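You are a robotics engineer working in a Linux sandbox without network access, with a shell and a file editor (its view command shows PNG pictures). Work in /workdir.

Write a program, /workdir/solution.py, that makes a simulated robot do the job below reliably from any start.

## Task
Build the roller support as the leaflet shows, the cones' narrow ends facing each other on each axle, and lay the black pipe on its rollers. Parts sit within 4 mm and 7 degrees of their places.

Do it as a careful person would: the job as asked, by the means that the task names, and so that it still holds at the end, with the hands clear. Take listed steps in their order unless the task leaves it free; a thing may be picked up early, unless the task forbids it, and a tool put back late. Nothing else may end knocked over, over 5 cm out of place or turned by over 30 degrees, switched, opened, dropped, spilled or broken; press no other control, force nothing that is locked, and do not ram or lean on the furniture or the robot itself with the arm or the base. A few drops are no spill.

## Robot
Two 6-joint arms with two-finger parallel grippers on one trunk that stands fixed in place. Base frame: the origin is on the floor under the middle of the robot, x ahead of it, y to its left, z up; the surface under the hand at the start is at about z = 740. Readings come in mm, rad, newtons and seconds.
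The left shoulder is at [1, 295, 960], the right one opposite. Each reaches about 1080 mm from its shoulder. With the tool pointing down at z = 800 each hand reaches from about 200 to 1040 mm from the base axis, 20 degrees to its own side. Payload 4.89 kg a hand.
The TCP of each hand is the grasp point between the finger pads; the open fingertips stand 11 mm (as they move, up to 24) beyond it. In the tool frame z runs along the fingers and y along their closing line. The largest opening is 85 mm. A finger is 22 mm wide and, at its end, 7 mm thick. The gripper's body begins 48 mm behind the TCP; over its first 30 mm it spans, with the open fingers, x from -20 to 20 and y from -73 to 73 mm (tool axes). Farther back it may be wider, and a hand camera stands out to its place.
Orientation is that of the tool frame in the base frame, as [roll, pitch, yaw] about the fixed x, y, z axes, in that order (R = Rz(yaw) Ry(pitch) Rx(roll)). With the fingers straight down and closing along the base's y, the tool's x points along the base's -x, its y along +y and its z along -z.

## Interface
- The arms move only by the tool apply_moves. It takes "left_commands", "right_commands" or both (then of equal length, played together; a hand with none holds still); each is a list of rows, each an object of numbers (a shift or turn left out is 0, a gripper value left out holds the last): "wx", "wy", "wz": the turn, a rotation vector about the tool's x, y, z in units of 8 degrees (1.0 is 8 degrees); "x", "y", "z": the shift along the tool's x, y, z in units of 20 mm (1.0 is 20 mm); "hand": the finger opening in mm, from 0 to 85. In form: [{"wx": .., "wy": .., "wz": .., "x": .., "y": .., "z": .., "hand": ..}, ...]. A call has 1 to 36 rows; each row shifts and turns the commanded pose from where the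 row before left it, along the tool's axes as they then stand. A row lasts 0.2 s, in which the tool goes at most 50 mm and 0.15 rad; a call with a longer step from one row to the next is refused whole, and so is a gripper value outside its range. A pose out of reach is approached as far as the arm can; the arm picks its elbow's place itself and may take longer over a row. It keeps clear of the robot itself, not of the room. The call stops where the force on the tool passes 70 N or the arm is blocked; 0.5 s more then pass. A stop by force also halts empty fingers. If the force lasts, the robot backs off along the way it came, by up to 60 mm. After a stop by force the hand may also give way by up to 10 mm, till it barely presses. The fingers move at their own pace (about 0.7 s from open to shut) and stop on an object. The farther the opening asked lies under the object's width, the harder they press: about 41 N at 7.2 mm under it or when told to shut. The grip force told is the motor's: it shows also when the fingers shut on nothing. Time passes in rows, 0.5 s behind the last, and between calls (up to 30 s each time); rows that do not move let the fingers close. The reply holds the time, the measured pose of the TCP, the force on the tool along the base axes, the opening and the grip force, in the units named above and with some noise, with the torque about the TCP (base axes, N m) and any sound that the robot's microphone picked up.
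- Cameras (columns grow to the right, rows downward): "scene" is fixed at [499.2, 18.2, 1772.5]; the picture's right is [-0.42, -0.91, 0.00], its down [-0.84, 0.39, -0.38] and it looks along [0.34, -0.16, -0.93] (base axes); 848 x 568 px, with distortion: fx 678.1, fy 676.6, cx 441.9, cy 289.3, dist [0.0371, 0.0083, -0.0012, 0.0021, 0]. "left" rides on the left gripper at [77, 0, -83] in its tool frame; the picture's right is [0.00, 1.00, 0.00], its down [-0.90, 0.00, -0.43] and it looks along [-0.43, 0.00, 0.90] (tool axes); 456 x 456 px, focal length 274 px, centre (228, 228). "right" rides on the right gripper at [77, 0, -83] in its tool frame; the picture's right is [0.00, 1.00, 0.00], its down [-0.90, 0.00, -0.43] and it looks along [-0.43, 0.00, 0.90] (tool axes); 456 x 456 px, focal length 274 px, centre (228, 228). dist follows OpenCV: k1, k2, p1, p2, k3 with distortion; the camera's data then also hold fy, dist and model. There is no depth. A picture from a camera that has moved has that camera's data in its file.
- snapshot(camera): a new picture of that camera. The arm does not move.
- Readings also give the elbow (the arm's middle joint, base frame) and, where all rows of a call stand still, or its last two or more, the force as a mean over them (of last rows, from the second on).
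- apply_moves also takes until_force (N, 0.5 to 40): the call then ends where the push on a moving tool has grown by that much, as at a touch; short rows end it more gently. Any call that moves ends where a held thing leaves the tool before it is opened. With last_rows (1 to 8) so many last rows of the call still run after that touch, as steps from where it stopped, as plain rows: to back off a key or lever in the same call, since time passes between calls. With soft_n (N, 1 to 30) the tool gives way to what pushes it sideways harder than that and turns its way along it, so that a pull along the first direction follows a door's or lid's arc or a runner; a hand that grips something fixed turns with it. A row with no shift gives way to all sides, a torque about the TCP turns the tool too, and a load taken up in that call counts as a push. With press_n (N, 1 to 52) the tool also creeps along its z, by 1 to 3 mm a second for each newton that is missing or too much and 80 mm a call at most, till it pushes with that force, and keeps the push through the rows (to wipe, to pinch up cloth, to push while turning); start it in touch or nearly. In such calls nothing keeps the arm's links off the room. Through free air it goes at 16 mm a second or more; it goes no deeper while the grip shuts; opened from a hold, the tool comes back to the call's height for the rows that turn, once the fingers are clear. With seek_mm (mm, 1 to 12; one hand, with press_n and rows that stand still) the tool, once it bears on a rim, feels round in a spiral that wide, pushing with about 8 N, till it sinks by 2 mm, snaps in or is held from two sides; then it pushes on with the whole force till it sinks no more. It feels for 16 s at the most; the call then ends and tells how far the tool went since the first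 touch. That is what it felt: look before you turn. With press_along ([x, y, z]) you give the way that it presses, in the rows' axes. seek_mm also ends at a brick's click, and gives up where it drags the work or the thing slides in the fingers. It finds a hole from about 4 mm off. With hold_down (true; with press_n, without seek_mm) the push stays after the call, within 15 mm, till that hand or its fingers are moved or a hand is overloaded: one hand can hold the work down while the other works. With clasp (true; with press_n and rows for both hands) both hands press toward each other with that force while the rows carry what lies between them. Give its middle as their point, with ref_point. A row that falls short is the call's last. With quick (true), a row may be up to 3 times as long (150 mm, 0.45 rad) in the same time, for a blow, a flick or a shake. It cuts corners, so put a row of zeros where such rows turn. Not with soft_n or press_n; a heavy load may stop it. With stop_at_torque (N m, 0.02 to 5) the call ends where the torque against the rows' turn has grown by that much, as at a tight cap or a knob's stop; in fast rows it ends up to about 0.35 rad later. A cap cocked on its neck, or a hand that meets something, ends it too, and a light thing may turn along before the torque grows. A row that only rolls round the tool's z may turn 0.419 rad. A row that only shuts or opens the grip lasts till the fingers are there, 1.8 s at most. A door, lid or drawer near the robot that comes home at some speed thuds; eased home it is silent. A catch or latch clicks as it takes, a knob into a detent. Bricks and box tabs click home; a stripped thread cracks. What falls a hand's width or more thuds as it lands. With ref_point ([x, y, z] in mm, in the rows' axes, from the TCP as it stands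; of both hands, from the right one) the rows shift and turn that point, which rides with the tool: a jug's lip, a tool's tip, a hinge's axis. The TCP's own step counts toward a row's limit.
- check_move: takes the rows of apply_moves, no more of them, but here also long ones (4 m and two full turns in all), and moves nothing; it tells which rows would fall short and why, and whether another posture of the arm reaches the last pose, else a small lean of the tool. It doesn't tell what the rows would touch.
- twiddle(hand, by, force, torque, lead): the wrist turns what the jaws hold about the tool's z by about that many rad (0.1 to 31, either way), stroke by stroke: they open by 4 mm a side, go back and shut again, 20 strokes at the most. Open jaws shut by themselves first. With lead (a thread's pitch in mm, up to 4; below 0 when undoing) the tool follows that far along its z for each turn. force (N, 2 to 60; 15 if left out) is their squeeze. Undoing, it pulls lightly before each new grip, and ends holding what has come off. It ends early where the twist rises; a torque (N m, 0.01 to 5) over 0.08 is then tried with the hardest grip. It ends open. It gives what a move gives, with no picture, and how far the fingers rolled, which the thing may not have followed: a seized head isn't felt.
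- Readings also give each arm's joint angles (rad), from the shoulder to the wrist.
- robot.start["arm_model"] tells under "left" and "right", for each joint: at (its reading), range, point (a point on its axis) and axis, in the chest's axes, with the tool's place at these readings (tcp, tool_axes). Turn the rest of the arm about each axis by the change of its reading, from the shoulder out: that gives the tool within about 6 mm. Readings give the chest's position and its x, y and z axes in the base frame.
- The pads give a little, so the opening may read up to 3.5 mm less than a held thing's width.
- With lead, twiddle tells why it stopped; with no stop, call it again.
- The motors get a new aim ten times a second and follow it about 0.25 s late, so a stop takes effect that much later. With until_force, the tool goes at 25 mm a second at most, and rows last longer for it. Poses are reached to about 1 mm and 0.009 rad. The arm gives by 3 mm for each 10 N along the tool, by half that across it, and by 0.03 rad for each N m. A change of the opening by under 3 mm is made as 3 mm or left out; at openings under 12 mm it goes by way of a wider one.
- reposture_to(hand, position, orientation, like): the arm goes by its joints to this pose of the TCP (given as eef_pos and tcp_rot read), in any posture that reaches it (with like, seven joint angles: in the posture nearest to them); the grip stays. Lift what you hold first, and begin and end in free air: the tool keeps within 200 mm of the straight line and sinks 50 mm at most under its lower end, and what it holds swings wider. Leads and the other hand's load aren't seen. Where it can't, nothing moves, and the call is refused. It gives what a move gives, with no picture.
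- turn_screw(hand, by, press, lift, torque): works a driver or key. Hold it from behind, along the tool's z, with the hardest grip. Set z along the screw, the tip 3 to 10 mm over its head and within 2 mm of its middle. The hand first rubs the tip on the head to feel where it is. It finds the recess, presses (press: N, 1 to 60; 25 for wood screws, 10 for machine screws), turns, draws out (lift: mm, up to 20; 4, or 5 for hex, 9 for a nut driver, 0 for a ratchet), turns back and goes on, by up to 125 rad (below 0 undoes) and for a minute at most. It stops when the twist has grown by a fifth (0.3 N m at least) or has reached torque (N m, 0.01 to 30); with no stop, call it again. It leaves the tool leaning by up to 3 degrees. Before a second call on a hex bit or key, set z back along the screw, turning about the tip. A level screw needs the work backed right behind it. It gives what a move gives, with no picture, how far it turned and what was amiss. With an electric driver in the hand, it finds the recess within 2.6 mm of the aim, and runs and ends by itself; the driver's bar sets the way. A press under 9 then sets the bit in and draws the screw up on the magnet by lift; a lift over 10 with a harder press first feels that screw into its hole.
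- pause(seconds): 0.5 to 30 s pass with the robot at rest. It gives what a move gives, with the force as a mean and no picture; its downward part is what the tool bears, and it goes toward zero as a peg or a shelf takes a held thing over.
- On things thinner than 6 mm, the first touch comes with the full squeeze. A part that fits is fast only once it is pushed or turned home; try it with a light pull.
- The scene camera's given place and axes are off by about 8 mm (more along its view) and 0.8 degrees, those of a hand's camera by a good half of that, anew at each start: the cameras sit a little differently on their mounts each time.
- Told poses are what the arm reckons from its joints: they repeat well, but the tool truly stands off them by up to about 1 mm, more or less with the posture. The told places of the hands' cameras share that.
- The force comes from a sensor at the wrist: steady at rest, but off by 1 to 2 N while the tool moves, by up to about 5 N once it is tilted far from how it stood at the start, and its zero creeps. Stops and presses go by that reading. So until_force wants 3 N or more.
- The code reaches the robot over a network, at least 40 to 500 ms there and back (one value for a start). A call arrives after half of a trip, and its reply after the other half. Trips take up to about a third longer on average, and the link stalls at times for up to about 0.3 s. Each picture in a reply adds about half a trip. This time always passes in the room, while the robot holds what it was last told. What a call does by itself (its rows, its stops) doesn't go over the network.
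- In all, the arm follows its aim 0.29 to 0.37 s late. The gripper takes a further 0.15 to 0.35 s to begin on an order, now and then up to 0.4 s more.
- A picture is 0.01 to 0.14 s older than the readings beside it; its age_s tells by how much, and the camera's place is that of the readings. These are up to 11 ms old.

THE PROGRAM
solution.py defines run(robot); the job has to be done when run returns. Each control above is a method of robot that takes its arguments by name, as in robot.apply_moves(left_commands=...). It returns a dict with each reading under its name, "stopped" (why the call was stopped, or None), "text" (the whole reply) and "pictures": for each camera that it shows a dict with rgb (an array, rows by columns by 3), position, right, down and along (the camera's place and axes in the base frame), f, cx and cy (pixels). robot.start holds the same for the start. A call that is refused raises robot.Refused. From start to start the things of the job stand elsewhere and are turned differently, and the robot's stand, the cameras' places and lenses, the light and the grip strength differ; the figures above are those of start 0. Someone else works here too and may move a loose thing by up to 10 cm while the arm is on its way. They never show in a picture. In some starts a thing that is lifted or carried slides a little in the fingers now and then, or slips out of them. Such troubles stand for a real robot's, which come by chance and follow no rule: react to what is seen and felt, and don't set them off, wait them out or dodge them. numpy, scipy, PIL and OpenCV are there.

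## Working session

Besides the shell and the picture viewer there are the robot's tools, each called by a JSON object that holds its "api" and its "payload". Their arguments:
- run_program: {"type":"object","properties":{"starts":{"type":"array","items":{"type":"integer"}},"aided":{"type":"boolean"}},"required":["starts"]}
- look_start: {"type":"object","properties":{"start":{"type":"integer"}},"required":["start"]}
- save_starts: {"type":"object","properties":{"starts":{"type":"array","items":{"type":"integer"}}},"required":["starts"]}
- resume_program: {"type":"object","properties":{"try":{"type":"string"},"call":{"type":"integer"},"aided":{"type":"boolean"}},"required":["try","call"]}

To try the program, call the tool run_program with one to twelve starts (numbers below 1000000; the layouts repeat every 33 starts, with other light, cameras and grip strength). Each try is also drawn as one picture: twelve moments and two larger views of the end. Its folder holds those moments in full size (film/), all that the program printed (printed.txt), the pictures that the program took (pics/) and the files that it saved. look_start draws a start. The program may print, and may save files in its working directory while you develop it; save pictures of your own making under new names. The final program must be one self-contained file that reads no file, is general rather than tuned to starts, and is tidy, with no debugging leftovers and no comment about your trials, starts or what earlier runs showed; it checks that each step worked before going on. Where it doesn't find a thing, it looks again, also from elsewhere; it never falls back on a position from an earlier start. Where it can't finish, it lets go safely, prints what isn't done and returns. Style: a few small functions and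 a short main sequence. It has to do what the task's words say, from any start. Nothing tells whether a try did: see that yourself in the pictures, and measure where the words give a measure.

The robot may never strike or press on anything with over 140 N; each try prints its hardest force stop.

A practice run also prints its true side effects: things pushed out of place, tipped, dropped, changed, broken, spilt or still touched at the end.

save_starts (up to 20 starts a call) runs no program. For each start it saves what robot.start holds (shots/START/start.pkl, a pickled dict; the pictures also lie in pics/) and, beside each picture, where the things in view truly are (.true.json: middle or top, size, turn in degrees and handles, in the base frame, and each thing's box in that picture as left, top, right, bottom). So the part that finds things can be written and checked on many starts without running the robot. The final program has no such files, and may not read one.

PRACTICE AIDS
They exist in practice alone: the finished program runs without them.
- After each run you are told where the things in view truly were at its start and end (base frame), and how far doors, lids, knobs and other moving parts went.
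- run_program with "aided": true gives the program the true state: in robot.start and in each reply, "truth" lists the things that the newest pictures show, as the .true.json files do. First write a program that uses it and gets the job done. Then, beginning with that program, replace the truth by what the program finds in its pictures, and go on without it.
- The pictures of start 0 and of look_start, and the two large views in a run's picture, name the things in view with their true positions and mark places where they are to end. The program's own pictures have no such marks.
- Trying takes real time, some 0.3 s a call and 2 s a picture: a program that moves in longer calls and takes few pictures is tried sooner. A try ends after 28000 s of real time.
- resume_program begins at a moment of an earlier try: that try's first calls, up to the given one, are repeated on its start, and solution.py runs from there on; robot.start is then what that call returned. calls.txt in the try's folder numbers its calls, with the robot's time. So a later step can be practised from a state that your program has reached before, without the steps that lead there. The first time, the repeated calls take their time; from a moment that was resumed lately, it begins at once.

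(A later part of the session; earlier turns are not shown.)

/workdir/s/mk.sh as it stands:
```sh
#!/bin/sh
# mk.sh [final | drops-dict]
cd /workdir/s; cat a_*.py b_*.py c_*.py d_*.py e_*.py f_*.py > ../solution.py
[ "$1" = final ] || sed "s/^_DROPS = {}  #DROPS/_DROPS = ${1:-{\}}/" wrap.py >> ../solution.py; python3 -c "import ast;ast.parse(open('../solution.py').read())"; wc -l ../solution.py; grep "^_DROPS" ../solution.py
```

```bash
cd /workdir/s; cat e_arm.py f_job.py
```

```text
# ---------------------------------------------------------------- moving

class Arm:
    """One arm with its camera; aim is the pose that it was last told."""

    def __init__(self, robot, name, room, things):
        self.robot, self.name, self.room, self.things = robot, name, room, things
        self.side, self.mount, self.white = 1 if name == 'left' else -1, np.eye(4), None
        self.load, self.hold, self.parked, self.failures = None, None, False, []
        self.read(robot.start)
        self.aim = self.pose

    def read(self, reply):
        self.pose = shift(reply[f'{self.name}_eef_pos'])
        self.pose[:3, :3] = Rotation.from_euler('xyz', reply[f'{self.name}_tcp_rot']).as_matrix()
        self.opening = reply[f'{self.name}_grip_width']

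    def picture(self):
        return self.robot.snapshot(camera=self.name)['pictures'][self.name]

    def look(self):
        return View(self, self.picture())

    def send(self, rows, goal, **options):
        """Play rows that lead to goal; returns whether they ran to their end."""
        for first in range(0, len(rows), 36):
            reply = self.robot.apply_moves(**{f'{self.name}_commands': rows[first:first + 36]}, **options)
            self.read(reply)
            if stopped := reply['stopped'] or 'leant' in reply['text']:
                break
        miss, twist = offset(goal, self.pose)
        arrived, soft = not stopped and norm(miss) < 3 and norm(twist) < 2, 'soft_n' in options
        self.aim = goal @ nudge(.3 * np.r_[miss, twist]) if arrived and not soft else self.pose
        if self.load and (self.opening < 2 or 'left the tool' in str(stopped)):
            raise Missing(self.unload())
        return arrived or soft and not stopped

    def move(self, *goals, step=45, opening=None, **options):
        """Go straight from goal to goal, by so many mm a row; returns whether the way was free."""
        rows, pose = [], self.aim
        for goal in goals:
            way, twist = offset(pose, goal)
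            count = int(max(norm(way) / step, norm(twist) / 8.3)) + 1
            for done in range(count):
                values = np.r_[turn(twist, -done / count)[:3, :3] @ way / 20, twist / 8] / count
                rows.append(dict(zip(('x', 'y', 'z', 'wx', 'wy', 'wz'), values.tolist())))
            pose = goal
        if opening is not None:
            rows[0]['hand'] = opening
        self.parked = False
        return self.send(rows + [{'x': 0}] * ('soft_n' not in options), pose, **options)

    def approach(self, *goals, force=10):
        """Go slowly and stop at a touch; returns whether the last goal was reached."""
        self.move(*goals, step=5, until_force=force)
        return norm((self.pose - goals[-1])[:3, 3]) < 2.5

    def feel(self, way, step, force):
        """Go straight, giving way sideways, till the force stops it; returns whether the way was free."""
        return self.move(shift(way) @ self.aim, step=step, until_force=force, soft_n=2)

    def grip(self, opening):
        self.send([{'hand': opening}, {'x': 0}], self.aim)

    def unload(self, holder=None, way=(0, 0, 0)):
        part, self.load = self.load, None
        part.settle(part.pose, holder, way)
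        return part

    def withdraw(self):
        """Take the empty hand up and away from the work."""
        if raised(self, self.aim)[2, 3] > self.aim[2, 3] + 1:
            self.move(self.aim @ shift(0, 0, -BACK), step=15)
        self.move(raised(self, self.aim), opening=85)

    def let_go(self, holder=None, way=(0, 0, 0)):
        self.unload(holder, way)
        self.grip(self.hold.opening)
        self.withdraw()

    def set_down(self):
        """Lower the load till it touches, and leave it; that always works."""
        height = apply(self.load.pose, self.load.corners)[:, 2].min() - TABLE
        self.move(shift(0, 0, -height - 5) @ self.aim, step=1.5, until_force=5)
        self.let_go()
        return True

    def slide_home(self, seat):
        """Feel the load in along a seat's way, slowly where it enters and where it ends, and leave it there.

        Returns whether it went well on; if not, it is drawn out again.
        """
        out, length, stops = unit(seat.way_out), norm(seat.way), 0
        depth = length
        for _ in range(6):
            mark, step = next(leg for leg in ((length - 15, 1), (4, 4.5), (-10, 1)) if depth > leg[0] + 1)
            free = self.feel(out * (mark - depth), step, 8)
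            way = (self.load.pose - seat.pose)[:3, 3]
            depth, astray, stops = way @ out, norm(np.cross(way, out)) > 6, stops + (not free)
            if astray or stops == 3 or depth < (-8 if free else 3):
                break
        if free or astray or depth > length / 2:
            self.feel(out * (length - depth), 4.5, 20)
            return False
        self.let_go(seat.holder, seat.way)
        return True


# ---------------------------------------------------------------- the job

class Job:
    def __init__(self, robot):
        self.bench, self.chair, self.cheek = (Thing(kind, np.eye(4)) for kind in ('bench', 'chair', 'cheek'))
        self.room, self.things = Thing('room', np.eye(4), self.bench), []
        self.parts, self.seats = stock(self.bench) + [self.cheek], leaflet(self.chair)
        self.arms = self.left, self.right = [Arm(robot, name, self.room, self.things) for name in ('left', 'right')]

    # -- getting about

    def park(self, arm):
        if not arm.parked:
            rest = pointing((400, 340 * arm.side, 1000), -Z)
            arm.parked = arm.move(*route(arm, rest)[0] if self.things else sweep(arm.side, arm.aim, rest))

    def travel(self, arm, goal):
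        """Go over the things to a goal, with the other arm out of the way; returns whether it got there."""
        self.park(self.left if arm is self.right else self.right)
        path, cost = route(arm, goal)
        return cost < np.inf and arm.move(*path, step=12 if arm.load else 45)

    def views(self, arm, targets):
        """Pictures from the given targets, distances and angles of the last joint, as far as they are in reach."""
        poses = [viewpoint(arm, *target) for target in targets]
        return [arm.look() for pose in poses if pose is not None and self.travel(arm, pose)]

    def on_bench(self, *place):
        return apply(self.bench.pose, np.array(place))

    # -- finding things

    def find_bench(self):
        arm, views = self.right, []
        self.park(self.left)
        self.things += [self.bench, self.room] + self.parts[:-1]
        for y in (-150, -320, 20):
            arm.move(*sweep(arm.side, arm.aim, pointing((640, y, 1040), (.25, 0, -1))), opening=85)
            picture = arm.picture()
            arm.white = whiteness([picture])
            views.append(View(arm, picture))
            if Search(views, self.bench, self.things).run() > .3:
                self.bench.local[2, 3] = TABLE
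                return views
        raise Trouble('the racks were not found')

    def survey(self):
        """Find the bench, the chair and the cheek, and calibrate both hands' cameras on them."""
        views = self.find_bench()
        views += self.views(self.right, [(self.on_bench(-60, y, 0), 280, 0) for y in (-250, 270)])
        self.calibrate(views, 3, 1)
        self.left.white = self.right.white
        for thing in (self.chair, self.cheek):
            self.things.append(thing)
            if Search(views, thing, self.things).run() < .3:
                self.find_again(self.right, thing)
        close = [(apply(self.chair.pose, np.array([-70, 0, 30])), 150, roll) for roll in (-130, -10, 110)]
        self.calibrate(views + self.views(self.right, close), 3, 1)
        spots = [((-150, 270, 20), -110), ((-40, 250, 30), 0), ((-100, 150, 30), 110)]
        views = self.views(self.left, [(self.on_bench(*spot), 170, roll) for spot, roll in spots] + close[::-1])
        self.left.white = self.right.white * whiteness([{'rgb': view.rgb} for view in views])
        for view in views:
            view.rgb *= self.right.white / self.left.white
        self.calibrate(views, 1, 0)

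    def calibrate(self, views, level, yaw):
        for reach in (16, 4):
            free = {thing: play(thing, level, yaw=yaw) for thing in self.things if not thing.holder}
            shares = fit(views, self.things, free, reach, calibrate=True)
        if shares[self.bench] < .3:
            raise Trouble(f'the {views[0].arm.name} camera could not be calibrated')

    def freedom(self, thing, wide):
        """How far a thing, and what holds it, may be from where it is believed to be."""
        if thing is self.bench:
            return {thing: play(thing, 3 if wide else 1)}
        if thing.holder:
            return {thing: slack(thing, wide), **self.freedom(thing.holder, wide)}
        return {thing: play(thing, 8, yaw=5) if wide else play(thing, .5, yaw=.2)}

    def measure(self, view, thing):
        """Correct a thing's pose by a picture; returns whether it is about where it was."""
        results = [(.25, False, {})]
        for wide in (False, True):
            free = self.freedom(thing, wide)
            before = {other: other.local for other in free}
            share = fit([view], self.things, free, 14 if wide else 5)[thing]
            results.append((share - .12 * wide, True, {other: other.local for other in free}))
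            for other in free:
                other.local = before[other]
        _, found, poses = max(results, key=lambda result: result[0])
        for other in poses:
            other.local = poses[other]
        return found

    def search(self, arm, thing, target, distance, rolls):
        """Look at a target from several sides; returns how surely the thing was found."""
        views = self.views(arm, [(target, distance, roll) for roll in rolls])
        spots = [spot for spot in self.seats + stock(self.bench)
                 if spot.kind == thing.kind and norm((spot.pose[:3, 3] - target)[:2]) < 150]
        return Search(views, thing, self.things).run(spots) if len(views) > 1 else 0

    def find_again(self, arm, thing):
        """Look for a thing where it was, then all over the table, and measure it from close by."""
        last = thing.pose[:3, 3] * (1, 1, 0) + TABLE * Z
        places = [self.on_bench(x, y, 0) for x, y in ((-100, 0), (-100, -280), (90, -350), (-100, 280), (90, 330))]
        for place in 2 * [last, *sorted(places, key=lambda place: norm(place - last))]:
            eye = arm if arm.load else self.left if place[1] > self.bench.pose[1, 3] + 150 else self.right
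            if self.search(eye, thing, place, 230, (-60, 50)) > .25:
                middle = apply(thing.pose, thing.corners.mean(0))
                if self.search(eye, thing, middle, 170 if thing is self.chair else 120, (-100, -10, 80)) > .4:
                    return
        raise Trouble(f'the {thing.kind} is lost')

    # -- choosing what to do

    def free_places(self, kind):
        """The two roomiest places on the table."""
        standing = [thing for thing in self.things if thing is not self.room and thing.holder not in self.arms]
        places = apply(self.bench.pose, np.array(list(product(range(-220, -60, 20), range(-340, 341, 20), [3]))))
        space = gap(places[:, None], standing, within=110 if kind in ('cheek', 'pipe') else 70) - .03 * abs(places[:, 1])
        first = places[space.argmax()]
        return first[:2], places[np.argmax(space - 100 * (norm(places - first, axis=1) < 200)), :2]

    def stopovers(self, kind):
        """Free pegs and places on the table to leave a part for a new grip."""
        pegs = [(peg, y) for peg, places in PEG_Y.items() for y in places if kind in (peg, 'sleeve')]
        spots = [on_peg(self.bench, kind, *peg, flip) for peg in pegs for flip in (0, 180)[:1 + (kind == 'cone')]]
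        lying = product(self.free_places(kind), resting_poses(kind, 60 if kind == 'cheek' else 90))
        return ([spot for spot in spots if not self.part_at(spot, 30)]
                + [Thing(kind, shift(place, 0) @ pose, way=12 * Z) for place, pose in lying])

    def part_at(self, spot, within=3.5):
        return next((part for part in self.parts if norm((part.pose - spot.pose)[:3, 3]) < within), None)

    def rescue(self, part, seat, stopovers):
        """The next move that brings a stray part towards a seat, or None."""
        others = [thing for thing in self.things if thing is not part]
        if part.holder:
            return next_move(self.arms, [part], seat, stopovers, others)
        ways = clear_ways(part, others, (self.bench.pose, self.chair.pose))
        spot = Thing(part.kind, shift(self.free_places(part.kind)[0] - part.pose[:2, 3], 0) @ part.pose, way=12 * Z)
        if move := (next_move(self.arms, [Thing(part.kind, part.pose, way=way) for way in ways], seat, stopovers, others)
                    or any_pinch(self.arms, part, spot, others)):
            part.way = move.part.way
            return move._replace(part=part)

    def plan(self, seat):
        """The next move towards filling a seat; a part that lies about goes first."""
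        fitted = [self.part_at(other) for other in self.seats[:self.seats.index(seat)]]
        parts = [part for part in self.parts if part.kind == seat.kind and part not in fitted]
        stocked, stopovers = [part for part in parts if part.holder is self.bench], self.stopovers(seat.kind)
        for part in parts:
            if move := part not in stocked and self.rescue(part, seat, stopovers):
                return move
        if move := stocked and next_move(self.arms, stocked, seat, stopovers, self.things):
            return move
        raise Trouble(f'no hand can bring a {seat.kind}')

    # -- handling

    def take(self, move):
        """Grip a part and draw it out of its place."""
        arm, part, hold = move.arm, move.part, move.hold
        tool, home = part.pose @ move.pick @ move.grip, (part.holder, part.way)
        if self.travel(arm, raised(arm, tool @ shift(0, 0, -BACK))):
            if not self.measure(arm.look(), part):
                raise Missing(part)
            tool = part.pose @ move.pick @ move.grip
            back, out = tool @ shift(0, 0, -BACK), shift(part.way_out) @ tool
            arm.move(raised(arm, back), opening=hold.opening)
            if arm.approach(back, tool):
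                arm.grip(0)
                if max(hold.width - hold.give, 2) < arm.opening < hold.width + 2:
                    part.settle(part.pose @ move.pick, arm)
                    arm.load, arm.hold, part.local[1, 3] = part, hold, inv(move.grip)[1, 3]
                    if arm.move(out, raised(arm, out), step=5, until_force=20) or arm.pose[2, 3] > out[2, 3] + 40:
                        return
                    arm.approach(out if arm.pose[2, 3] > out[2, 3] + 3 else tool, tool)
                    arm.unload(*home)
                arm.grip(hold.opening)
        arm.failures.append(tool)
        raise Missing(part)

    def line_up(self, arm, seat, drop):
        """Bring the load to where a seat's way begins, checking both by sight; returns whether that worked."""
        if not self.travel(arm, raised(arm, entry(arm, seat, drop))):
            return False
        view = arm.look()
        follow_load(view, self.things)
        if seat.holder and not self.measure(view, seat.holder) and seat.holder is self.chair:
            return False
        arm.approach(raised(arm, entry(arm, seat, drop)), entry(arm, seat, drop))
        follow_load(arm.look(), self.things)
        return True

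    def insert(self, arm, seat, drop):
        """Leave the load on a seat, trying a little to each side that the camera judges poorly; returns whether it went."""
        part, local = arm.load, arm.load.local
        unsure = unit(np.cross(arm.pose[:3, :3].T @ unit(seat.way_out), Y) + .1 * Z)
        for error in (0, 2.5, -2.5, 5, -5):
            part.local = shift(error * unsure) @ local
            if not arm.approach(entry(arm, seat, drop)):
                break
            if arm.slide_home(seat) if seat.holder and seat.kind != 'pipe' else arm.set_down():
                return True
        part.local = local
        return False

    def put(self, arm, seat):
        """Bring the load to a seat and look whether it stays there; returns False if it is still in the hand."""
        part, drop = arm.load, best_drop(arm, seat)
        if drop is None:
            return False
        if not (self.line_up(arm, seat, drop) and self.insert(arm, seat, drop)):
            arm.failures.append(seat.pose @ drop @ inv(part.local))
            return False
        if not self.measure(arm.look(), part) or seat.holder and not self.part_at(seat, 3):
            raise Missing(part)
        return True

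    def deliver(self, arm, seat):
        """Bring the load to a seat; where that fails twice, lay it on the table for a new grip."""
        for _ in range(2):
            if self.put(arm, seat):
                return
            self.find_again(arm, self.chair)
        tilt = shift(-seat.pose[:3, 3]) @ seat.pose
        for place, yaw in product(self.free_places(seat.kind), range(0, 360, 45)):
            if self.put(arm, Thing(seat.kind, shift(place, TABLE + 60) @ turn(Z, yaw) @ tilt, way=12 * Z)):
                return
        raise Trouble(f'no place was found to lay the {seat.kind} down')

    def fill(self, seat):
        """Work till a part sits on a seat."""
        for _ in range(10):
            move = self.plan(seat)
            try:
                self.take(move)
                self.deliver(move.arm, move.seat)
            except Missing as missing:
                move.arm.withdraw()
                self.find_again(move.arm, self.chair)
                self.find_again(move.arm, missing.thing)
            if self.part_at(seat):
                return
        raise Trouble(f'a {seat.kind} could not be fitted')

    def finish(self):
        """Empty the hands and take them away from the work."""
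        for arm in self.arms:
            with suppress(Missing):
                if arm.load:
                    arm.set_down()
            self.park(arm)


def run(robot):
    job, done = Job(robot), 0
    try:
        job.survey()
        for seat in job.seats:
            job.fill(seat)
            done += 1
    except (Trouble, robot.Refused) as trouble:
        print(f'Stopped, as {trouble}. Not fitted:', ', '.join(seat.kind for seat in job.seats[done:]))
    job.finish()
```

```bash
cd /workdir/s; cat wrap.py chk.py t25.py t3.py ed.py pv.py t24.py
```

```text
# ================= development wrapper
import pickle as _pk, time as _tm, traceback as _tb
np.set_printoptions(precision=1, suppress=True, linewidth=200, formatter={'float': lambda x: '0' if abs(x) < .05 else f'{x:.1f}'})
_LOG, _S = [], {'t': 0, 'n': 0, 'job': None, 'truth': None}
_DROPS = {}  #DROPS
def _log(*a): _LOG.append(f"{_S['t']:6.1f} c{_S['n']} " + ' '.join(map(str, a)))
def _v(T): return np.r_[T[:3, 3], Rotation.from_matrix(T[:3, :3]).as_rotvec(degrees=True)]
class _Robot:
    def __init__(s, r): s.r, s.start, s.Refused, s.k = r, r.start, r.Refused, 0
    def __getattr__(s, n): return getattr(s.r, n)
    def apply_moves(s, **kw):
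        r = s.r.apply_moves(**kw); _S['t'] = r['time_s']; _S['n'] += 1
        h = 'left' if 'left_commands' in kw else 'right'
        if r['stopped']: _log('  STOP', h, r['stopped'][11:70], r[h + '_eef_pos'], 'F', r[h + '_force'], 'w', r[h + '_grip_width'])
        snd = [l[:150] for l in r['text'].split('\n') if 'sound' in l.lower() or 'heard' in l.lower() or 'thud' in l or 'leant' in l]
        if snd: _log('  SOUND', snd)
        _S['reply'] = r
        return r
    def snapshot(s, camera):
        r = s.r.snapshot(camera=camera); _S['n'] += 1; _S['truth'] = r.get('truth'); _S['pic'] = s.k
        job = _S['job']; d = {k: v for k, v in {**_S['reply'], **r}.items() if k != 'pictures'}; p = dict(r['pictures'][camera])
        p['rgb'] = cv2.imencode('.png', p['rgb'])[1]; d.update(pic=p, cam=camera, state=_state())
        _pk.dump(d, open(f'v_{s.k:03d}.pkl', 'wb')); s.k += 1
        return r
def _state():
    j = _S['job']; T = j.things
    return dict(things=[(t.kind, t.local, t.holder.name if t.holder in j.arms else T.index(t.holder) if t.holder else None, t.way) for t in T], arms={a.name: (a.mount, a.white) for a in j.arms})
_NAMES = {'sleeve': 'spacer sleeve', 'cone': 'cone roller', 'pin': 'linch pin', 'cheek': 'front cheek', 'pipe': 'heating pipe', 'chair': 'roller chair'}
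def _err(t):
    c = apply(t.pose, (t.corners.min(0) + t.corners.max(0)) / 2)
    L = [x for x in _S['truth'] or [] if x['name'] == _NAMES.get(t.kind)]
    if not L: return ''
    x = min(L, key=lambda x: norm(c - x['centre'])); return f"err{c - x['centre']} tilt{x['tilt']}/{np.degrees(np.arccos(np.clip(t.pose[2, 0 if t.kind not in ('chair', 'cheek') else 2], -1, 1))):.0f}"
_fit = fit; _Q = {'quiet': 0}
def fit(views, things, free, *a, **k):
    b = {t: t.local for t in free}; r = _fit(views, things, free, *a, **k)
    t = list(free)[0]; _Q.setdefault('all', []).append(f"{r[t]:.2f}{_v(inv(b[t]) @ t.local)}")
    if not _Q['quiet']:
        _log(f"  fit p{_S['pic']}", ' | '.join(f"{t.kind} {r[t]:.2f} {_v(inv(b[t]) @ t.local)} {_err(t)}" for t in free), f'mount {_v(views[0].arm.mount)}' if k.get('calibrate') else '')
    return r
_search = Search.run
def _search2(self, *a, **k):
    _Q['quiet'] += 1; t0 = _tm.process_time(); r = _search(self, *a, **k); _Q['quiet'] -= 1; t = self.thing
    _log(f"  search p{_S['pic']}", t.kind, f'{r:.2f}', _v(t.pose), t.holder and t.holder.kind, _err(t), f'{_tm.process_time() - t0:.1f}s'); return r
Search.run = _search2
_follow = follow_load
def follow_load(view, things):
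    _Q['quiet'] += 1; _Q['all'] = []; t = view.arm.load; b = t.local; r = _follow(view, things); _Q['quiet'] -= 1
    _log(f"  held p{_S['pic']} {t.kind}", _Q['all'][0], len(_Q['all']), f"SLID {_v(t.local @ inv(b))[3:]} {(t.local - b)[:3, 3]}" if r else '', _err(t)); return r
def _patch(cls, name):
    f = getattr(cls, name)
    def g(self, *a, **k):
        t0 = _tm.process_time()
        if name == 'measure': _Q['all'] = []; _Q['quiet'] += 1
        if name == 'slide_home': _S['slide'] = a[0]
        if name == 'let_go' and a and _S.get('slide'):
            s = _S['slide']; _log('  home F', _S['reply'][self.name + '_force'], 'off', s.holder.pose[:3, :3].T @ (self.load.pose - s.pose)[:3, 3], 'axis', s.pose[:3, :3].T @ self.load.pose[:3, 0])
        if name == 'line_up' and _DROPS: _drop(self, *a)
        try: r = f(self, *a, **k)
        except Trouble as e:
            if not getattr(e, 'told', 0): _log(' TROUBLE in', name, type(e).__name__, e); e.told = 1
            raise
        if name == 'measure':
            _Q['quiet'] -= 1; _log(f"  see p{_S['pic']} {a[1].kind}", ' '.join(_Q['all']), '->', _err(a[1]), '' if r else 'TROUBLE not seen')
        if name == 'plan': _log(f"PLAN {r.part.kind} {r.arm.name} cost {r.cost:.1f} hold {HOLDS[r.part.kind].index(r.hold) if r.hold in HOLDS[r.part.kind] else 'ANY'} from {r.part.pose[:3, 3]} to {r.seat.pose[:3, 3]} held {_v(inv(r.grip))[:3]} axis {inv(r.grip)[:3, 0]} {_tm.process_time() - t0:.1f}s")
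        if name == 'feel': _log('  feel', r, a[0], 'F', _S['reply'][self.name + '_force']) if not r else 0
        if name in ('slide_home', 'line_up', 'approach', 'travel') and not r: _log(' TROUBLE', name, 'False')
        return r
    setattr(cls, name, g)
for _n in [n for n, f in vars(Job).items() if callable(f) and n[0] != '_']: _patch(Job, _n)
for _n in ('slide_home', 'let_go', 'approach'): _patch(Arm, _n)
def _drop(job, arm, seat, drop):
    """Forced drop on the way: open the hand at a random point of the carry."""
    key = job.seats.index(seat) if seat in job.seats else None
    if not _DROPS.get(key) or (key, 'done') in _S: return
    _S[key, 'done'] = 1; rng = np.random.default_rng(int(abs(job.chair.pose[0, 3]) * 1000) + key)
    if rng.random() > _DROPS[key]: return
    path = route(arm, raised(arm, shift(seat.way_out) @ seat.pose @ drop @ inv(arm.load.local)))[0]
    job.park(job.left if arm is job.right else job.right)
    arm.move(*path[:rng.integers(1, len(path))], step=12); _log('DROP', arm.load.kind, 'at', arm.load.pose[:3, 3])
    part = arm.unload(); arm.grip(arm.hold.opening); raise Missing(part)
_init = Job.__init__
def _init2(self, robot): _S['job'] = self; _init(self, robot)
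Job.__init__ = _init2
_run = run
def run(robot):
    try: _run(_Robot(robot))
    except Exception: _log(_tb.format_exc()); print(_tb.format_exc()[-300:])
    try:
        r = robot.snapshot(camera='scene'); _pk.dump(dict(state=_state(), truth=r.get('truth')), open('end.pkl', 'wb'))
    except Exception: pass
    open('log.txt', 'w').write('\n'.join(_LOG) + '\n')
# chk.py run... : final state against the seats, and the notable log lines
exec(open('/workdir/s/dev.py').read())
import re
NAMES={'sleeve':'spacer sleeve','cone':'cone roller','pin':'linch pin','cheek':'front cheek','pipe':'heating pipe'}
def judge(truth):
    T={}
    for t in truth: T.setdefault(t['name'],[]).append(t)
    if 'roller chair' not in T: return 'chair not seen'
    c=Thing('chair',chair_pose(T['roller chair'][0]));out=[];ok=True
    for s in leaflet(c):
        p=apply(s.pose,(s.corners.min(0)+s.corners.max(0))/2);L=T.get(NAMES[s.kind],[])
        t=min(L,key=lambda t:norm(p-t['centre'])) if L else None
        d=norm(p-t['centre']) if t else 99
        if s.kind=='pin' and t: out.append(f"{d:.1f}/{180-t.get('tilt',180)}")
        elif s.kind in('pipe','cheek') and t: out.append(f"{d:.1f}/{(t['yaw']-T['roller chair'][0]['yaw']+90*(s.kind=='cheek'))%180-90:.0f}")
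        else: out.append(f'{d:.1f}')
        ok&=d<3.8
    return ('OK  ' if ok else 'BAD ')+' '.join(out)
def story(d):
    """one short token for each event"""
    o=[]
    for l in open(d+'/log.txt'):
        w=l.split();t=float(w[0]) if w and re.fullmatch(r'[\d.]+',w[0]) else 0
        if 'PLAN' in l:
            o.append(f"\n  {w[0]} {w[3]} {w[4][0].upper()}{w[6]}"+(f'h{w[8]}' if w[8]!='0' else '')+('' if re.search(r'to \[\S+ \S+ (795.0|795.7|802.0|835.7)\]',l) else '>via'))
        elif 'DROP' in l: o.append('DROP')
        elif 'left the tool' in l: o.append('SLIP')
        elif 'SLID' in l: o.append('slid'+l[l.index('err'):].strip())
        elif 'SOUND' in l: o.append('leant' if 'leant' in l else 'snd')
        elif 'not seen' in l: o.append(f'unseen:{w[3]}:{w[4]}')
        elif 'TROUBLE' in l and 'False' in l: o.append('!'+w[3])
        elif 'TROUBLE' in l: o.append('X'+w[4])
        elif 'search' in l and t>100 and (w[4]!='chair' or float(w[5])<.5):
            e=re.search(r'err\[(.*?)\] tilt(\S+)',l);o.append(f"[{w[3]} {w[4]} {w[5]}"+(f" e{norm(np.array(e[1].split(),float)):.0f} t{e[2]}" if e else '')+']')
        elif 'Error' in l: o.append(l.strip())
    return '\n'.join(x for x in ' '.join(o).split('\n') if len(x.split())>3)
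if __name__=='__main__':
  for a in sys.argv[1:]:
    for d in sorted(glob.glob(f'/workdir/runs/{int(a):03d}_*'),key=lambda d:int(d.split('start')[1])):
        try: e=pickle.load(open(d+'/end.pkl','rb'));j=judge(e['truth']) if e['truth'] else 'unaided'
        except Exception as x: j=repr(x)
        print('==',d.split('/')[-1],j,open(d+'/printed.txt').read()[-100:].strip());print(story(d))
exec(open('/workdir/s/t3.py').read().split("\nif __name__")[0])
ims=[]
for i in map(int,sys.argv[1:]):
    j=fakejob(i);im=np.full((300,620,3),255,np.uint8);o=j.bench.pose[:3,3]
    px=lambda P:np.round(np.c_[300-(P[:,1]-o[1])*.62,100-(P[:,0]-o[0])*.62]).astype(np.int32)
    for t in j.things:
        for s in t.solids[:1 if t.kind=='room' else None]: cv2.polylines(im,[cv2.convexHull(px(apply(t.pose,s.corners)))],True,(120,120,120))
    out=[]
    for seat in j.seats:
      while not j.part_at(seat):
        m=j.plan(seat);a=m.arm;a.opening=m.hold.width;tool=m.part.pose@m.pick@m.grip;a.aim=shift(m.part.way_out)@tool;a.pose=tool
        m.part.settle(m.part.pose@m.pick,a);a.load,a.hold=m.part,m.hold;d=best_drop(a,m.seat);t0=time.time();path,c=route(a,raised(a,entry(a,m.seat,d)));out.append(f'{c:.1f}')
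        cv2.polylines(im,[px(np.array([(p@m.part.local)[:3,3] for p in path]))],False,{'sleeve':(0,160,255),'cone':(0,160,0),'pin':(255,0,0),'cheek':(0,0,255),'pipe':(0,0,0)}[seat.kind])
        a.load=None;m.part.settle(m.seat.pose,m.seat.holder,m.seat.way)
    print(i,*out,f'{time.time()-t0:.1f}s');ims.append(im)
mont(ims,2)
exec(open('/workdir/s/dev.py').read())
def fakejob(i):
    j=Job.__new__(Job);j.bench,j.room,j.chair,j.parts=world(i);j.things=[j.bench,j.room,j.chair]+j.parts;j.cheek=j.parts[-1]
    j.arms=j.left,j.right=[FakeArm(),FakeArm()]
    for a,s in zip(j.arms,(1,-1)): a.side,a.room,a.failures,a.name,a.load,a.things=s,j.room,[],'L' if s>0 else 'R',None,j.things
    j.seats=leaflet(j.chair);return j
def solve(j,seat):
    out=''
    for n in range(5):
        try: m=j.plan(seat)
        except Trouble: return out+'NONE'
        out+=f"{m.arm.name}{(HOLDS[seat.kind].index(m.hold) if m.hold in HOLDS[seat.kind] else 'A') or ''}:{m.cost:.1f}d{fingertip(m.hold.width)-(inv(m.grip)@np.r_[m.hold.middle,1])[2]:.0f}"
        if m.seat is seat: m.part.settle(seat.pose,j.chair,seat.way);return out
        if not m.seat.holder: m.part.settle(m.seat.pose);out+='>table>'
        else: m.part.settle(m.seat.pose,j.bench,m.seat.way);out+='>peg>'
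    return out+'LOOP'
if __name__=='__main__':
  for i in map(int,sys.argv[1:]):
    j=fakejob(i);out=[];t0=time.time()
    for seat in j.seats:
        r=solve(j,seat);out.append(r)
        if not j.part_at(seat):
            p=[p for p in j.parts if p.kind==seat.kind and p.holder is not j.chair][0];p.settle(seat.pose,j.chair,seat.way)
    print(i,f'{time.time()-t0:.0f}s',' '.join(out),flush=True)
def sub(f,*pairs):
    s=open(f).read()
    for a,b in pairs:
        assert s.count(a)==1,(f,a,s.count(a))
        s=s.replace(a,b)
    open(f,'w').write(s)
def between(f,a,b,new):
    s=open(f).read();i=s.index(a);j=s.index(b,i) if b else len(s);open(f,'w').write(s[:i]+new+s[j:])
# pv.py cols scale run:k ...   (k+ : overlay of the model known before the picture)
exec(open('/workdir/s/dev.py').read())
ims=[]
for a in sys.argv[3:]:
    r,k=a.split(':');v,T=load(r,int(k.rstrip('+')));im=draw(v,T if k.endswith('+') else [],s=float(sys.argv[2]),hand=False)
    cv2.putText(im,a,(4,16),0,.5,(0,255,255),1);ims.append(im)
mont(ims,int(sys.argv[1]))
# t24.py run.start : the job at the end of a run
exec(open('/workdir/s/t3.py').read().split("\nif __name__")[0])
def endjob(run,k=None):
    d=pickle.load(open(rundir(run)+('/end.pkl' if k is None else f'/v_{k:03d}.pkl'),'rb'));j=fakejob(0);S=d['state']['things']
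    T=[Thing(k_,l,None,w) for k_,l,_,w in S]
    for t,(_,_,hd,_) in zip(T,S): t.holder=None if hd is None or isinstance(hd,str) else T[hd]
    g=lambda k:[t for t in T if t.kind==k][0]
    j.things[:]=T;j.bench,j.room,j.chair,j.cheek=map(g,('bench','room','chair','cheek'));j.parts=[t for t in T if t.kind not in('bench','room','chair')]
    for a in j.arms: a.room=j.room
    j.seats=leaflet(j.chair);return j
if __name__=='__main__':
  for run in sys.argv[1:]:
    j=endjob(run.split(':')[0],int(run.split(':')[1]) if ':' in run else None);seat=[s for s in j.seats if not j.part_at(s)][0];t0=time.time()
    print(run,[(p.kind,apply(inv(j.bench.pose),p.pose[:3,3]).round(),apply(inv(j.chair.pose),p.pose[:3,3]).round()) for p in j.parts if not p.holder and p.kind==seat.kind],solve(j,seat),f'{time.time()-t0:.0f}s')
```

```bash
cd /workdir/s; (OMP_NUM_THREADS=1 timeout 550 python3 t25.py $(seq 0 16) > /tmp/a.txt 2>&1 &) ; OMP_NUM_THREADS=1 timeout 550 python3 t25.py $(seq 17 32) > /tmp/b.txt 2>&1; sleep 20; cat /tmp/a.txt /tmp/b.txt
```

```text
0 -4.0 -4.0 -4.0 -4.0 -4.0 -4.0 -4.0 -4.0 -4.0 -4.0 -4.0 2.0 -4.0 0.1s
1 0.0 -4.0 -2.9 -3.6 -4.0 -4.0 0.0 -4.0 -3.5 -4.0 -4.0 2.0 -4.0 0.1s
2 -2.9 -4.0 -3.4 -3.6 -4.0 -4.0 0.0 -4.0 -4.0 0.0 -4.0 -4.0 0.1s
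3 -4.0 -4.0 -4.0 -4.0 -4.0 -4.0 -4.0 -4.0 -4.0 -4.0 -4.0 -4.0 0.1s
4 -4.0 -4.0 -4.0 -4.0 -4.0 -4.0 -4.0 -4.0 -4.0 -4.0 -4.0 -4.0 -4.0 0.1s
5 -4.0 -4.0 -4.0 -4.0 -4.0 -4.0 -4.0 -4.0 -4.0 -4.0 -4.0 -4.0 -4.0 0.1s
6 -4.0 -4.0 -4.0 -4.0 -4.0 -4.0 -4.0 -4.0 -4.0 -4.0 -4.0 -4.0 -4.0 0.1s
7 -4.0 -4.0 -4.0 -4.0 -4.0 -4.0 -4.0 -4.0 -4.0 -3.6 -4.0 -3.6 -4.0 0.1s
8 -4.0 -4.0 -4.0 -4.0 -4.0 -4.0 -4.0 -4.0 -4.0 -4.0 -4.0 -4.0 0.1s
9 -4.0 -4.0 -4.0 -4.0 -4.0 -4.0 -4.0 -4.0 -3.5 -4.0 -4.0 -4.0 -4.0 0.1s
10 -4.0 -4.0 -4.0 -4.0 -4.0 -3.4 -4.0 -4.0 -4.0 -4.0 -3.9 -4.0 -4.0 0.1s
11 -4.0 -4.0 -4.0 -4.0 -4.0 -4.0 -4.0 -4.0 -4.0 -4.0 -4.0 -1.9 -4.0 0.1s
12 -4.0 -4.0 -4.0 -4.0 -4.0 -4.0 -4.0 -4.0 -4.0 -4.0 -2.9 -4.0 -4.0 0.1s
13 -4.0 0.0 -4.0 -4.0 -4.0 -3.0 -4.0 0.0 -3.5 -3.3 0.6 -4.0 0.1s
14 -4.0 -4.0 -4.0 -4.0 -4.0 -4.0 -4.0 -4.0 -4.0 -4.0 0.0 -4.0 -4.0 0.1s
15 -4.0 -4.0 -4.0 -4.0 -4.0 -4.0 -4.0 -4.0 -4.0 -4.0 -3.6 -4.0 0.1s
16 -4.0 -4.0 -4.0 -4.0 -4.0 -4.0 -4.0 -4.0 -4.0 -4.0 -4.0 2.0 -4.0 0.1s
17 -4.0 -4.0 -4.0 -4.0 -4.0 -4.0 -4.0 -4.0 -4.0 -4.0 -4.0 -4.0 0.1s
18 -4.0 -4.0 -4.0 -4.0 -4.0 -4.0 -4.0 -4.0 -4.0 -4.0 -4.0 -4.0 0.1s
19 -4.0 -4.0 -4.0 -4.0 -4.0 -4.0 -4.0 -4.0 -4.0 -4.0 -4.0 -4.0 -4.0 0.1s
20 -4.0 -4.0 -4.0 -4.0 -4.0 -4.0 -4.0 -4.0 -4.0 -4.0 -4.0 -4.0 -4.0 0.1s
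21 -4.0 -4.0 -4.0 -4.0 -4.0 -4.0 -4.0 -4.0 -4.0 -4.0 -4.0 -4.0 0.2s
22 -4.0 -4.0 -4.0 -4.0 -4.0 -4.0 -4.0 -4.0 -4.0 -4.0 -4.0 -4.0 0.1s
23 -4.0 -4.0 -4.0 -4.0 -3.9 -3.5 -4.0 -4.0 -3.8 -4.0 -4.0 -2.8 -4.0 0.1s
24 -4.0 -4.0 -4.0 -4.0 -4.0 -4.0 -4.0 -4.0 -4.0 -4.0 -4.0 -4.0 0.1s
25 -4.0 -4.0 -4.0 -4.0 -4.0 -4.0 -4.0 -4.0 -4.0 -4.0 -4.0 -4.0 0.1s
26 -4.0 -4.0 -4.0 -4.0 -4.0 -4.0 -4.0 -4.0 -4.0 -4.0 -4.0 -4.0 0.1s
27 -4.0 -4.0 -4.0 -4.0 -4.0 0.0 -4.0 -4.0 -4.0 -4.0 -4.0 0.0 -4.0 0.1s
28 -4.0 -4.0 -4.0 -4.0 -4.0 -4.0 -4.0 -4.0 -4.0 -4.0 -4.0 -4.0 0.1s
29 -4.0 -4.0 -4.0 -4.0 -4.0 -4.0 -4.0 -4.0 -4.0 -4.0 -4.0 -4.0 0.1s
30 -4.0 -4.0 -4.0 -4.0 -4.0 -4.0 -4.0 -4.0 -3.7 -4.0 -4.0 -4.0 0.1s
31 -4.0 -4.0 -4.0 -4.0 -4.0 -4.0 -4.0 -4.0 -4.0 -4.0 -4.0 -4.0 0.2s
32 -4.0 -4.0 -4.0 -4.0 -4.0 -4.0 -4.0 -4.0 -4.0 -4.0 -4.0 -4.0 -4.0 0.1s
```

```bash
cd /workdir/s; ./mk.sh
```

```text
1334 ../solution.py
_DROPS = {}
```

{"api": "run_program", "payload": {"starts": [4,6,7,13,16,17,18,19], "aided": true}}

```text
start 4: the program ran to its end; ended at 862 s after 314 calls; force stops 0; side effects: none; picture: runs/032_start4/film.png
truly, at the start (base frame, mm): roller chair middle [790.0, -158.0, 774.0], turned 159.0 degrees; spacer sleeve middle [888.0, 247.0, 794.0], turned -90.0 degrees; cone roller middle [882.0, 185.0, 794.0], turned -90.0 degrees; cone roller middle [882.0, 105.0, 794.0], turned -90.0 degrees; spacer sleeve middle [888.0, 43.0, 794.0], turned -90.0 degrees; linch pin middle [690.0, 250.0, 774.0], turned -90.0 degrees; spacer sleeve middle [887.0, -323.0, 794.0], turned -90.0 degrees; cone roller middle [881.0, -385.0, 794.0], turned -90.0 degrees; cone roller middle [881.0, -465.0, 794.0], turned -90.0 degrees; spacer sleeve middle [887.0, -527.0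, 794.0], turned -90.0 degrees; linch pin middle [750.0, 250.0, 774.0], turned -90.0 degrees; front cheek middle [732.0, 103.0, 769.0], turned 32.0 degrees; heating pipe middle [715.0, -410.0, 770.0], turned -180.0 degrees
truly, at the end (base frame, mm): roller chair middle [790.0, -158.0, 774.0], turned 159.0 degrees; spacer sleeve middle [841.0, -163.0, 794.0], turned 159.0 degrees; cone roller middle [832.0, -186.0, 794.0], turned -21.0 degrees; cone roller middle [739.0, -150.0, 794.0], turned -21.0 degrees; linch pin middle [756.0, -108.0, 802.0], turned 159.0 degrees; spacer sleeve middle [720.0, -201.0, 794.0], turned 159.0 degrees; cone roller middle [728.0, -179.0, 794.0], turned 159.0 degrees; cone roller middle [822.0, -214.0, 794.0], turned 159.0 degrees; spacer sleeve middle [747.0, -128.0, 794.0], turned 159.0 degrees; linch pin middle [849.0, -143.0, 802.0], turned -66.0 degrees; front cheek middle [804.0, -122.0, 779.0], turned 159.0 degrees; heating pipe middle [780.0, -182.0, 835.0], turned -111.0 degrees

start 6: the program ran to its end; ended at 789 s after 294 calls; force stops 0; side effects: none; picture: runs/032_start6/film.png
truly, at the start (base frame, mm): roller chair middle [861.0, -204.0, 774.0], turned -98.0 degrees; spacer sleeve middle [938.0, 197.0, 794.0], turned -90.0 degrees; cone roller middle [932.0, 135.0, 794.0], turned -90.0 degrees; cone roller middle [932.0, 55.0, 794.0], turned -90.0 degrees; spacer sleeve middle [937.0, -7.0, 794.0], turned -90.0 degrees; linch pin middle [740.0, 200.0, 774.0], turned -90.0 degrees; spacer sleeve middle [937.0, -373.0, 794.0], turned -90.0 degrees; cone roller middle [931.0, -435.0, 794.0], turned -90.0 degrees; cone roller middle [931.0, -515.0, 794.0], turned -90.0 degrees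; spacer sleeve middle [937.0, -577.0, 794.0], turned -90.0 degrees; linch pin middle [800.0, 200.0, 774.0], turned -90.0 degrees; front cheek middle [736.0, 33.0, 769.0], turned -89.0 degrees; heating pipe middle [765.0, -460.0, 770.0], turned -180.0 degrees
truly, at the end (base frame, mm): roller chair middle [861.0, -204.0, 774.0], turned -98.0 degrees; spacer sleeve middle [856.0, -153.0, 794.0], turned -98.0 degrees; cone roller middle [879.0, -156.0, 794.0], turned 82.0 degrees; cone roller middle [865.0, -255.0, 794.0], turned 82.0 degrees; spacer sleeve middle [933.0, -164.0, 794.0], turned -98.0 degrees; linch pin middle [820.0, -248.0, 802.0], turned 7.0 degrees; spacer sleeve middle [918.0, -263.0, 794.0], turned -98.0 degrees; cone roller middle [894.0, -260.0, 794.0], turned -98.0 degrees; cone roller middle [909.0, -161.0, 794.0], turned -98.0 degrees; spacer sleeve middle [841.0, -252.0, 794.0], turned -98.0 degrees; linch pin middle [834.0, -149.0, 802.0], turned -144.0 degrees; front cheek middle [822.0, -198.0, 779.0], turned -98.0 degrees; heating pipe middle [887.0, -208.0, 835.0], turned -9.0 degrees

start 7: the program ran to its end; ended at 927 s after 318 calls; force stops 0; side effects: none; picture: runs/032_start7/film.png
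truly, at the start (base frame, mm): roller chair middle [766.0, -140.0, 774.0], turned 68.0 degrees; spacer sleeve middle [888.0, 247.0, 794.0], turned -90.0 degrees; cone roller middle [881.0, 185.0, 794.0], turned -90.0 degrees; cone roller middle [881.0, 105.0, 794.0], turned -90.0 degrees; spacer sleeve middle [888.0, 43.0, 794.0], turned -90.0 degrees; linch pin middle [690.0, 250.0, 774.0], turned -90.0 degrees; spacer sleeve middle [888.0, -323.0, 794.0], turned -90.0 degrees; cone roller middle [881.0, -385.0, 794.0], turned -90.0 degrees; cone roller middle [881.0, -465.0, 794.0], turned -90.0 degrees; spacer sleeve middle [888.0, -527.0, 794.0], turned -90.0 degrees; linch pin middle [750.0, 250.0, 774.0], turned -90.0 degrees; front cheek middle [662.0, 92.0, 769.0], turned 102.0 degrees; heating pipe middle [716.0, -410.0, 770.0], turned -180.0 degrees
truly, at the end (base frame, mm): roller chair middle [766.0, -140.0, 774.0], turned 67.0 degrees; spacer sleeve middle [759.0, -191.0, 794.0], turned 67.0 degrees; cone roller middle [737.0, -182.0, 794.0], turned -113.0 degrees; cone roller middle [775.0, -89.0, 794.0], turned -113.0 degrees; spacer sleeve middle [687.0, -161.0, 794.0], turned 67.0 degrees; linch pin middle [817.0, -108.0, 802.0], turned -158.0 degrees; spacer sleeve middle [725.0, -68.0, 794.0], turned 67.0 degrees; cone roller middle [747.0, -78.0, 794.0], turned 67.0 degrees; cone roller middle [709.0, -170.0, 794.0], turned 67.0 degrees; spacer sleeve middle [797.0, -99.0, 794.0], turned 67.0 degrees; linch pin middle [780.0, -199.0, 802.0], turned -112.0 degrees; front cheek middle [802.0, -155.0, 779.0], turned 67.0 degrees; heating pipe middle [742.0, -130.0, 835.0], turned -20.0 degrees

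start 13: the program ran to its end; ended at 776 s after 292 calls; force stops 0; side effects: none; picture: runs/032_start13/film.png
truly, at the start (base frame, mm): roller chair middle [747.0, -48.0, 774.0], turned 20.0 degrees; spacer sleeve middle [888.0, 297.0, 794.0], turned -90.0 degrees; cone roller middle [881.0, 235.0, 794.0], turned -90.0 degrees; cone roller middle [881.0, 155.0, 794.0], turned -90.0 degrees; spacer sleeve middle [888.0, 93.0, 794.0], turned -90.0 degrees; linch pin middle [690.0, 300.0, 774.0], turned -90.0 degrees; spacer sleeve middle [888.0, -273.0, 794.0], turned -90.0 degrees; cone roller middle [881.0, -335.0, 794.0], turned -90.0 degrees; cone roller middle [881.0, -415.0, 794.0], turned -90.0 degrees; spacer sleeve middle [888.0, -477.0, 794.0], turned -90.0 degrees; linch pin middle [750.0, 300.0, 774.0], turned -90.0 degrees; front cheek middle [677.0, 174.0, 769.0], turned 76.0 degrees; heating pipe middle [716.0, -360.0, 770.0], turned -180.0 degrees
truly, at the end (base frame, mm): roller chair middle [745.0, -47.0, 774.0], turned 19.0 degrees; spacer sleeve middle [702.0, -75.0, 794.0], turned 19.0 degrees; cone roller middle [694.0, -53.0, 794.0], turned -161.0 degrees; cone roller middle [789.0, -20.0, 794.0], turned -161.0 degrees; spacer sleeve middle [677.0, -1.0, 794.0], turned 19.0 degrees; linch pin middle [803.0, -64.0, 802.0], turned -161.0 degrees; spacer sleeve middle [772.0, 31.0, 794.0], turned 19.0 degrees; cone roller middle [779.0, 8.0, 794.0], turned 19.0 degrees; cone roller middle [685.0, -24.0, 794.0], turned 19.0 degrees; spacer sleeve middle [797.0, -43.0, 794.0], turned 19.0 degrees; linch pin middle [709.0, -96.0, 802.0], turned -162.0 degrees; front cheek middle [759.0, -84.0, 779.0], turned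 19.0 degrees; heating pipe middle [737.0, -22.0, 835.0], turned -70.0 degrees

start 16: the program ran to its end; ended at 742 s after 270 calls; force stops 0; side effects: none; picture: runs/032_start16/film.png
truly, at the start (base frame, mm): roller chair middle [768.0, -150.0, 774.0], turned -112.0 degrees; spacer sleeve middle [888.0, 247.0, 794.0], turned -90.0 degrees; cone roller middle [881.0, 185.0, 794.0], turned -90.0 degrees; cone roller middle [881.0, 105.0, 794.0], turned -90.0 degrees; spacer sleeve middle [888.0, 43.0, 794.0], turned -90.0 degrees; linch pin middle [690.0, 250.0, 774.0], turned -90.0 degrees; spacer sleeve middle [888.0, -323.0, 794.0], turned -90.0 degrees; cone roller middle [881.0, -385.0, 794.0], turned -90.0 degrees; cone roller middle [881.0, -465.0, 794.0], turned -90.0 degrees; spacer sleeve middle [888.0, -527.0, 794.0], turned -90.0 degrees; linch pin middle [750.0, 250.0, 774.0], turned -90.0 degrees; front cheek middle [717.0, 107.0, 769.0], turned 116.0 degrees; heating pipe middle [716.0, -410.0, 770.0], turned -180.0 degrees
truly, at the end (base frame, mm): roller chair middle [768.0, -150.0, 774.0], turned -112.0 degrees; spacer sleeve middle [775.0, -99.0, 794.0], turned -112.0 degrees; cone roller middle [797.0, -108.0, 794.0], turned 68.0 degrees; cone roller middle [760.0, -201.0, 794.0], turned 68.0 degrees; linch pin middle [718.0, -183.0, 802.0], turned -7.0 degrees; cone roller middle [788.0, -212.0, 794.0], turned -112.0 degrees; cone roller middle [825.0, -119.0, 794.0], turned -112.0 degrees; spacer sleeve middle [737.0, -192.0, 794.0], turned -112.0 degrees; linch pin middle [755.0, -91.0, 802.0], turned -96.0 degrees; front cheek middle [732.0, -136.0, 779.0], turned -112.0 degrees; heating pipe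 middle [792.0, -160.0, 835.0], turned -21.0 degrees

start 17: the program ran to its end; ended at 661 s after 247 calls; force stops 0; side effects: none; picture: runs/032_start17/film.png
truly, at the start (base frame, mm): roller chair middle [781.0, -160.0, 774.0], turned -152.0 degrees; spacer sleeve middle [888.0, 197.0, 794.0], turned -90.0 degrees; cone roller middle [881.0, 135.0, 794.0], turned -90.0 degrees; cone roller middle [881.0, 55.0, 794.0], turned -90.0 degrees; spacer sleeve middle [888.0, -7.0, 794.0], turned -90.0 degrees; linch pin middle [690.0, 200.0, 774.0], turned -90.0 degrees; spacer sleeve middle [888.0, -373.0, 794.0], turned -90.0 degrees; cone roller middle [881.0, -435.0, 794.0], turned -90.0 degrees; cone roller middle [881.0, -515.0, 794.0], turned -90.0 degrees; spacer sleeve middle [888.0, -577.0, 794.0], turned -90.0 degrees; linch pin middle [750.0, 200.0, 774.0], turned -90.0 degrees; front cheek middle [692.0, 109.0, 769.0], turned -133.0 degrees; heating pipe middle [716.0, -460.0, 770.0], turned -180.0 degrees
truly, at the end (base frame, mm): roller chair middle [781.0, -160.0, 774.0], turned -152.0 degrees; spacer sleeve middle [819.0, -125.0, 794.0], turned -152.0 degrees; cone roller middle [830.0, -146.0, 794.0], turned 28.0 degrees; cone roller middle [742.0, -193.0, 794.0], turned 28.0 degrees; spacer sleeve middle [855.0, -194.0, 794.0], turned -152.0 degrees; linch pin middle [721.0, -152.0, 802.0], turned -17.0 degrees; spacer sleeve middle [767.0, -241.0, 794.0], turned -152.0 degrees; cone roller middle [756.0, -220.0, 794.0], turned -152.0 degrees; cone roller middle [844.0, -173.0, 794.0], turned -152.0 degrees; spacer sleeve middle [730.0, -172.0, 794.0], turned -152.0 degrees; linch pin middle [808.0, -106.0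, 802.0], turned -17.0 degrees; front cheek middle [762.0, -126.0, 779.0], turned -152.0 degrees; heating pipe middle [793.0, -183.0, 835.0], turned -63.0 degrees

start 18: the program ran to its end; ended at 1505 s after 490 calls; force stops 0; side effects: none; picture: runs/032_start18/film.png
truly, at the start (base frame, mm): roller chair middle [784.0, -225.0, 774.0], turned 87.0 degrees; spacer sleeve middle [888.0, 197.0, 794.0], turned -90.0 degrees; cone roller middle [881.0, 135.0, 794.0], turned -90.0 degrees; cone roller middle [881.0, 55.0, 794.0], turned -90.0 degrees; spacer sleeve middle [888.0, -7.0, 794.0], turned -90.0 degrees; linch pin middle [690.0, 200.0, 774.0], turned -90.0 degrees; spacer sleeve middle [888.0, -373.0, 794.0], turned -90.0 degrees; cone roller middle [881.0, -435.0, 794.0], turned -90.0 degrees; cone roller middle [881.0, -515.0, 794.0], turned -90.0 degrees; spacer sleeve middle [888.0, -577.0, 794.0], turned -90.0 degrees; linch pin middle [750.0, 200.0, 774.0], turned -90.0 degrees; front cheek middle [717.0, 23.0, 769.0], turned 96.0 degrees; heating pipe middle [716.0, -460.0, 770.0], turned -180.0 degrees
truly, at the end (base frame, mm): roller chair middle [784.0, -225.0, 774.0], turned 87.0 degrees; spacer sleeve middle [794.0, -275.0, 794.0], turned 87.0 degrees; cone roller middle [770.0, -274.0, 794.0], turned -93.0 degrees; cone roller middle [776.0, -174.0, 794.0], turned -93.0 degrees; spacer sleeve middle [716.0, -271.0, 794.0], turned 87.0 degrees; linch pin middle [822.0, -177.0, 802.0], turned -138.0 degrees; spacer sleeve middle [723.0, -171.0, 794.0], turned 87.0 degrees; cone roller middle [747.0, -172.0, 794.0], turned -93.0 degrees; cone roller middle [740.0, -272.0, 794.0], turned 87.0 degrees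; spacer sleeve middle [800.0, -175.0, 794.0], turned 87.0 degrees; linch pin middle [694.0, 113.0, 748.0], turned -90.0 degrees; front cheek middle [823.0, -226.0, 779.0], turned 87.0 degrees; heating pipe middle [716.0, -460.0, 770.0], turned -180.0 degrees
Stopped, as a pin could not be fitted. Not fitted: pin, pipe

start 19: the program ran to its end; ended at 820 s after 298 calls; force stops 0; side effects: none; picture: runs/032_start19/film.png
truly, at the start (base frame, mm): roller chair middle [816.0, -175.0, 774.0], turned -94.0 degrees; spacer sleeve middle [888.0, 247.0, 794.0], turned -90.0 degrees; cone roller middle [881.0, 185.0, 794.0], turned -90.0 degrees; cone roller middle [881.0, 105.0, 794.0], turned -90.0 degrees; spacer sleeve middle [888.0, 43.0, 794.0], turned -90.0 degrees; linch pin middle [690.0, 250.0, 774.0], turned -90.0 degrees; spacer sleeve middle [888.0, -323.0, 794.0], turned -90.0 degrees; cone roller middle [881.0, -385.0, 794.0], turned -90.0 degrees; cone roller middle [881.0, -465.0, 794.0], turned -90.0 degrees; spacer sleeve middle [888.0, -527.0, 794.0], turned -90.0 degrees; linch pin middle [750.0, 250.0, 774.0], turned -90.0 degrees; front cheek middle [720.0, 73.0, 769.0], turned -122.0 degrees; heating pipe middle [716.0, -410.0, 770.0], turned -180.0 degrees
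truly, at the end (base frame, mm): roller chair middle [816.0, -175.0, 774.0], turned -94.0 degrees; spacer sleeve middle [806.0, -124.0, 794.0], turned -94.0 degrees; cone roller middle [830.0, -126.0, 794.0], turned 86.0 degrees; cone roller middle [823.0, -226.0, 794.0], turned 86.0 degrees; spacer sleeve middle [884.0, -130.0, 794.0], turned -94.0 degrees; linch pin middle [778.0, -222.0, 802.0], turned 10.0 degrees; spacer sleeve middle [876.0, -230.0, 794.0], turned -94.0 degrees; cone roller middle [853.0, -228.0, 794.0], turned -94.0 degrees; cone roller middle [860.0, -128.0, 794.0], turned -94.0 degrees; spacer sleeve middle [799.0, -224.0, 794.0], turned -94.0 degrees; linch pin middle [785.0, -122.0, 802.0], turned -94.0 degrees; front cheek middle [777.0, -171.0, 779.0], turned -94.0 degrees; heating pipe middle [842.0, -177.0, 835.0], turned -5.0 degrees
```

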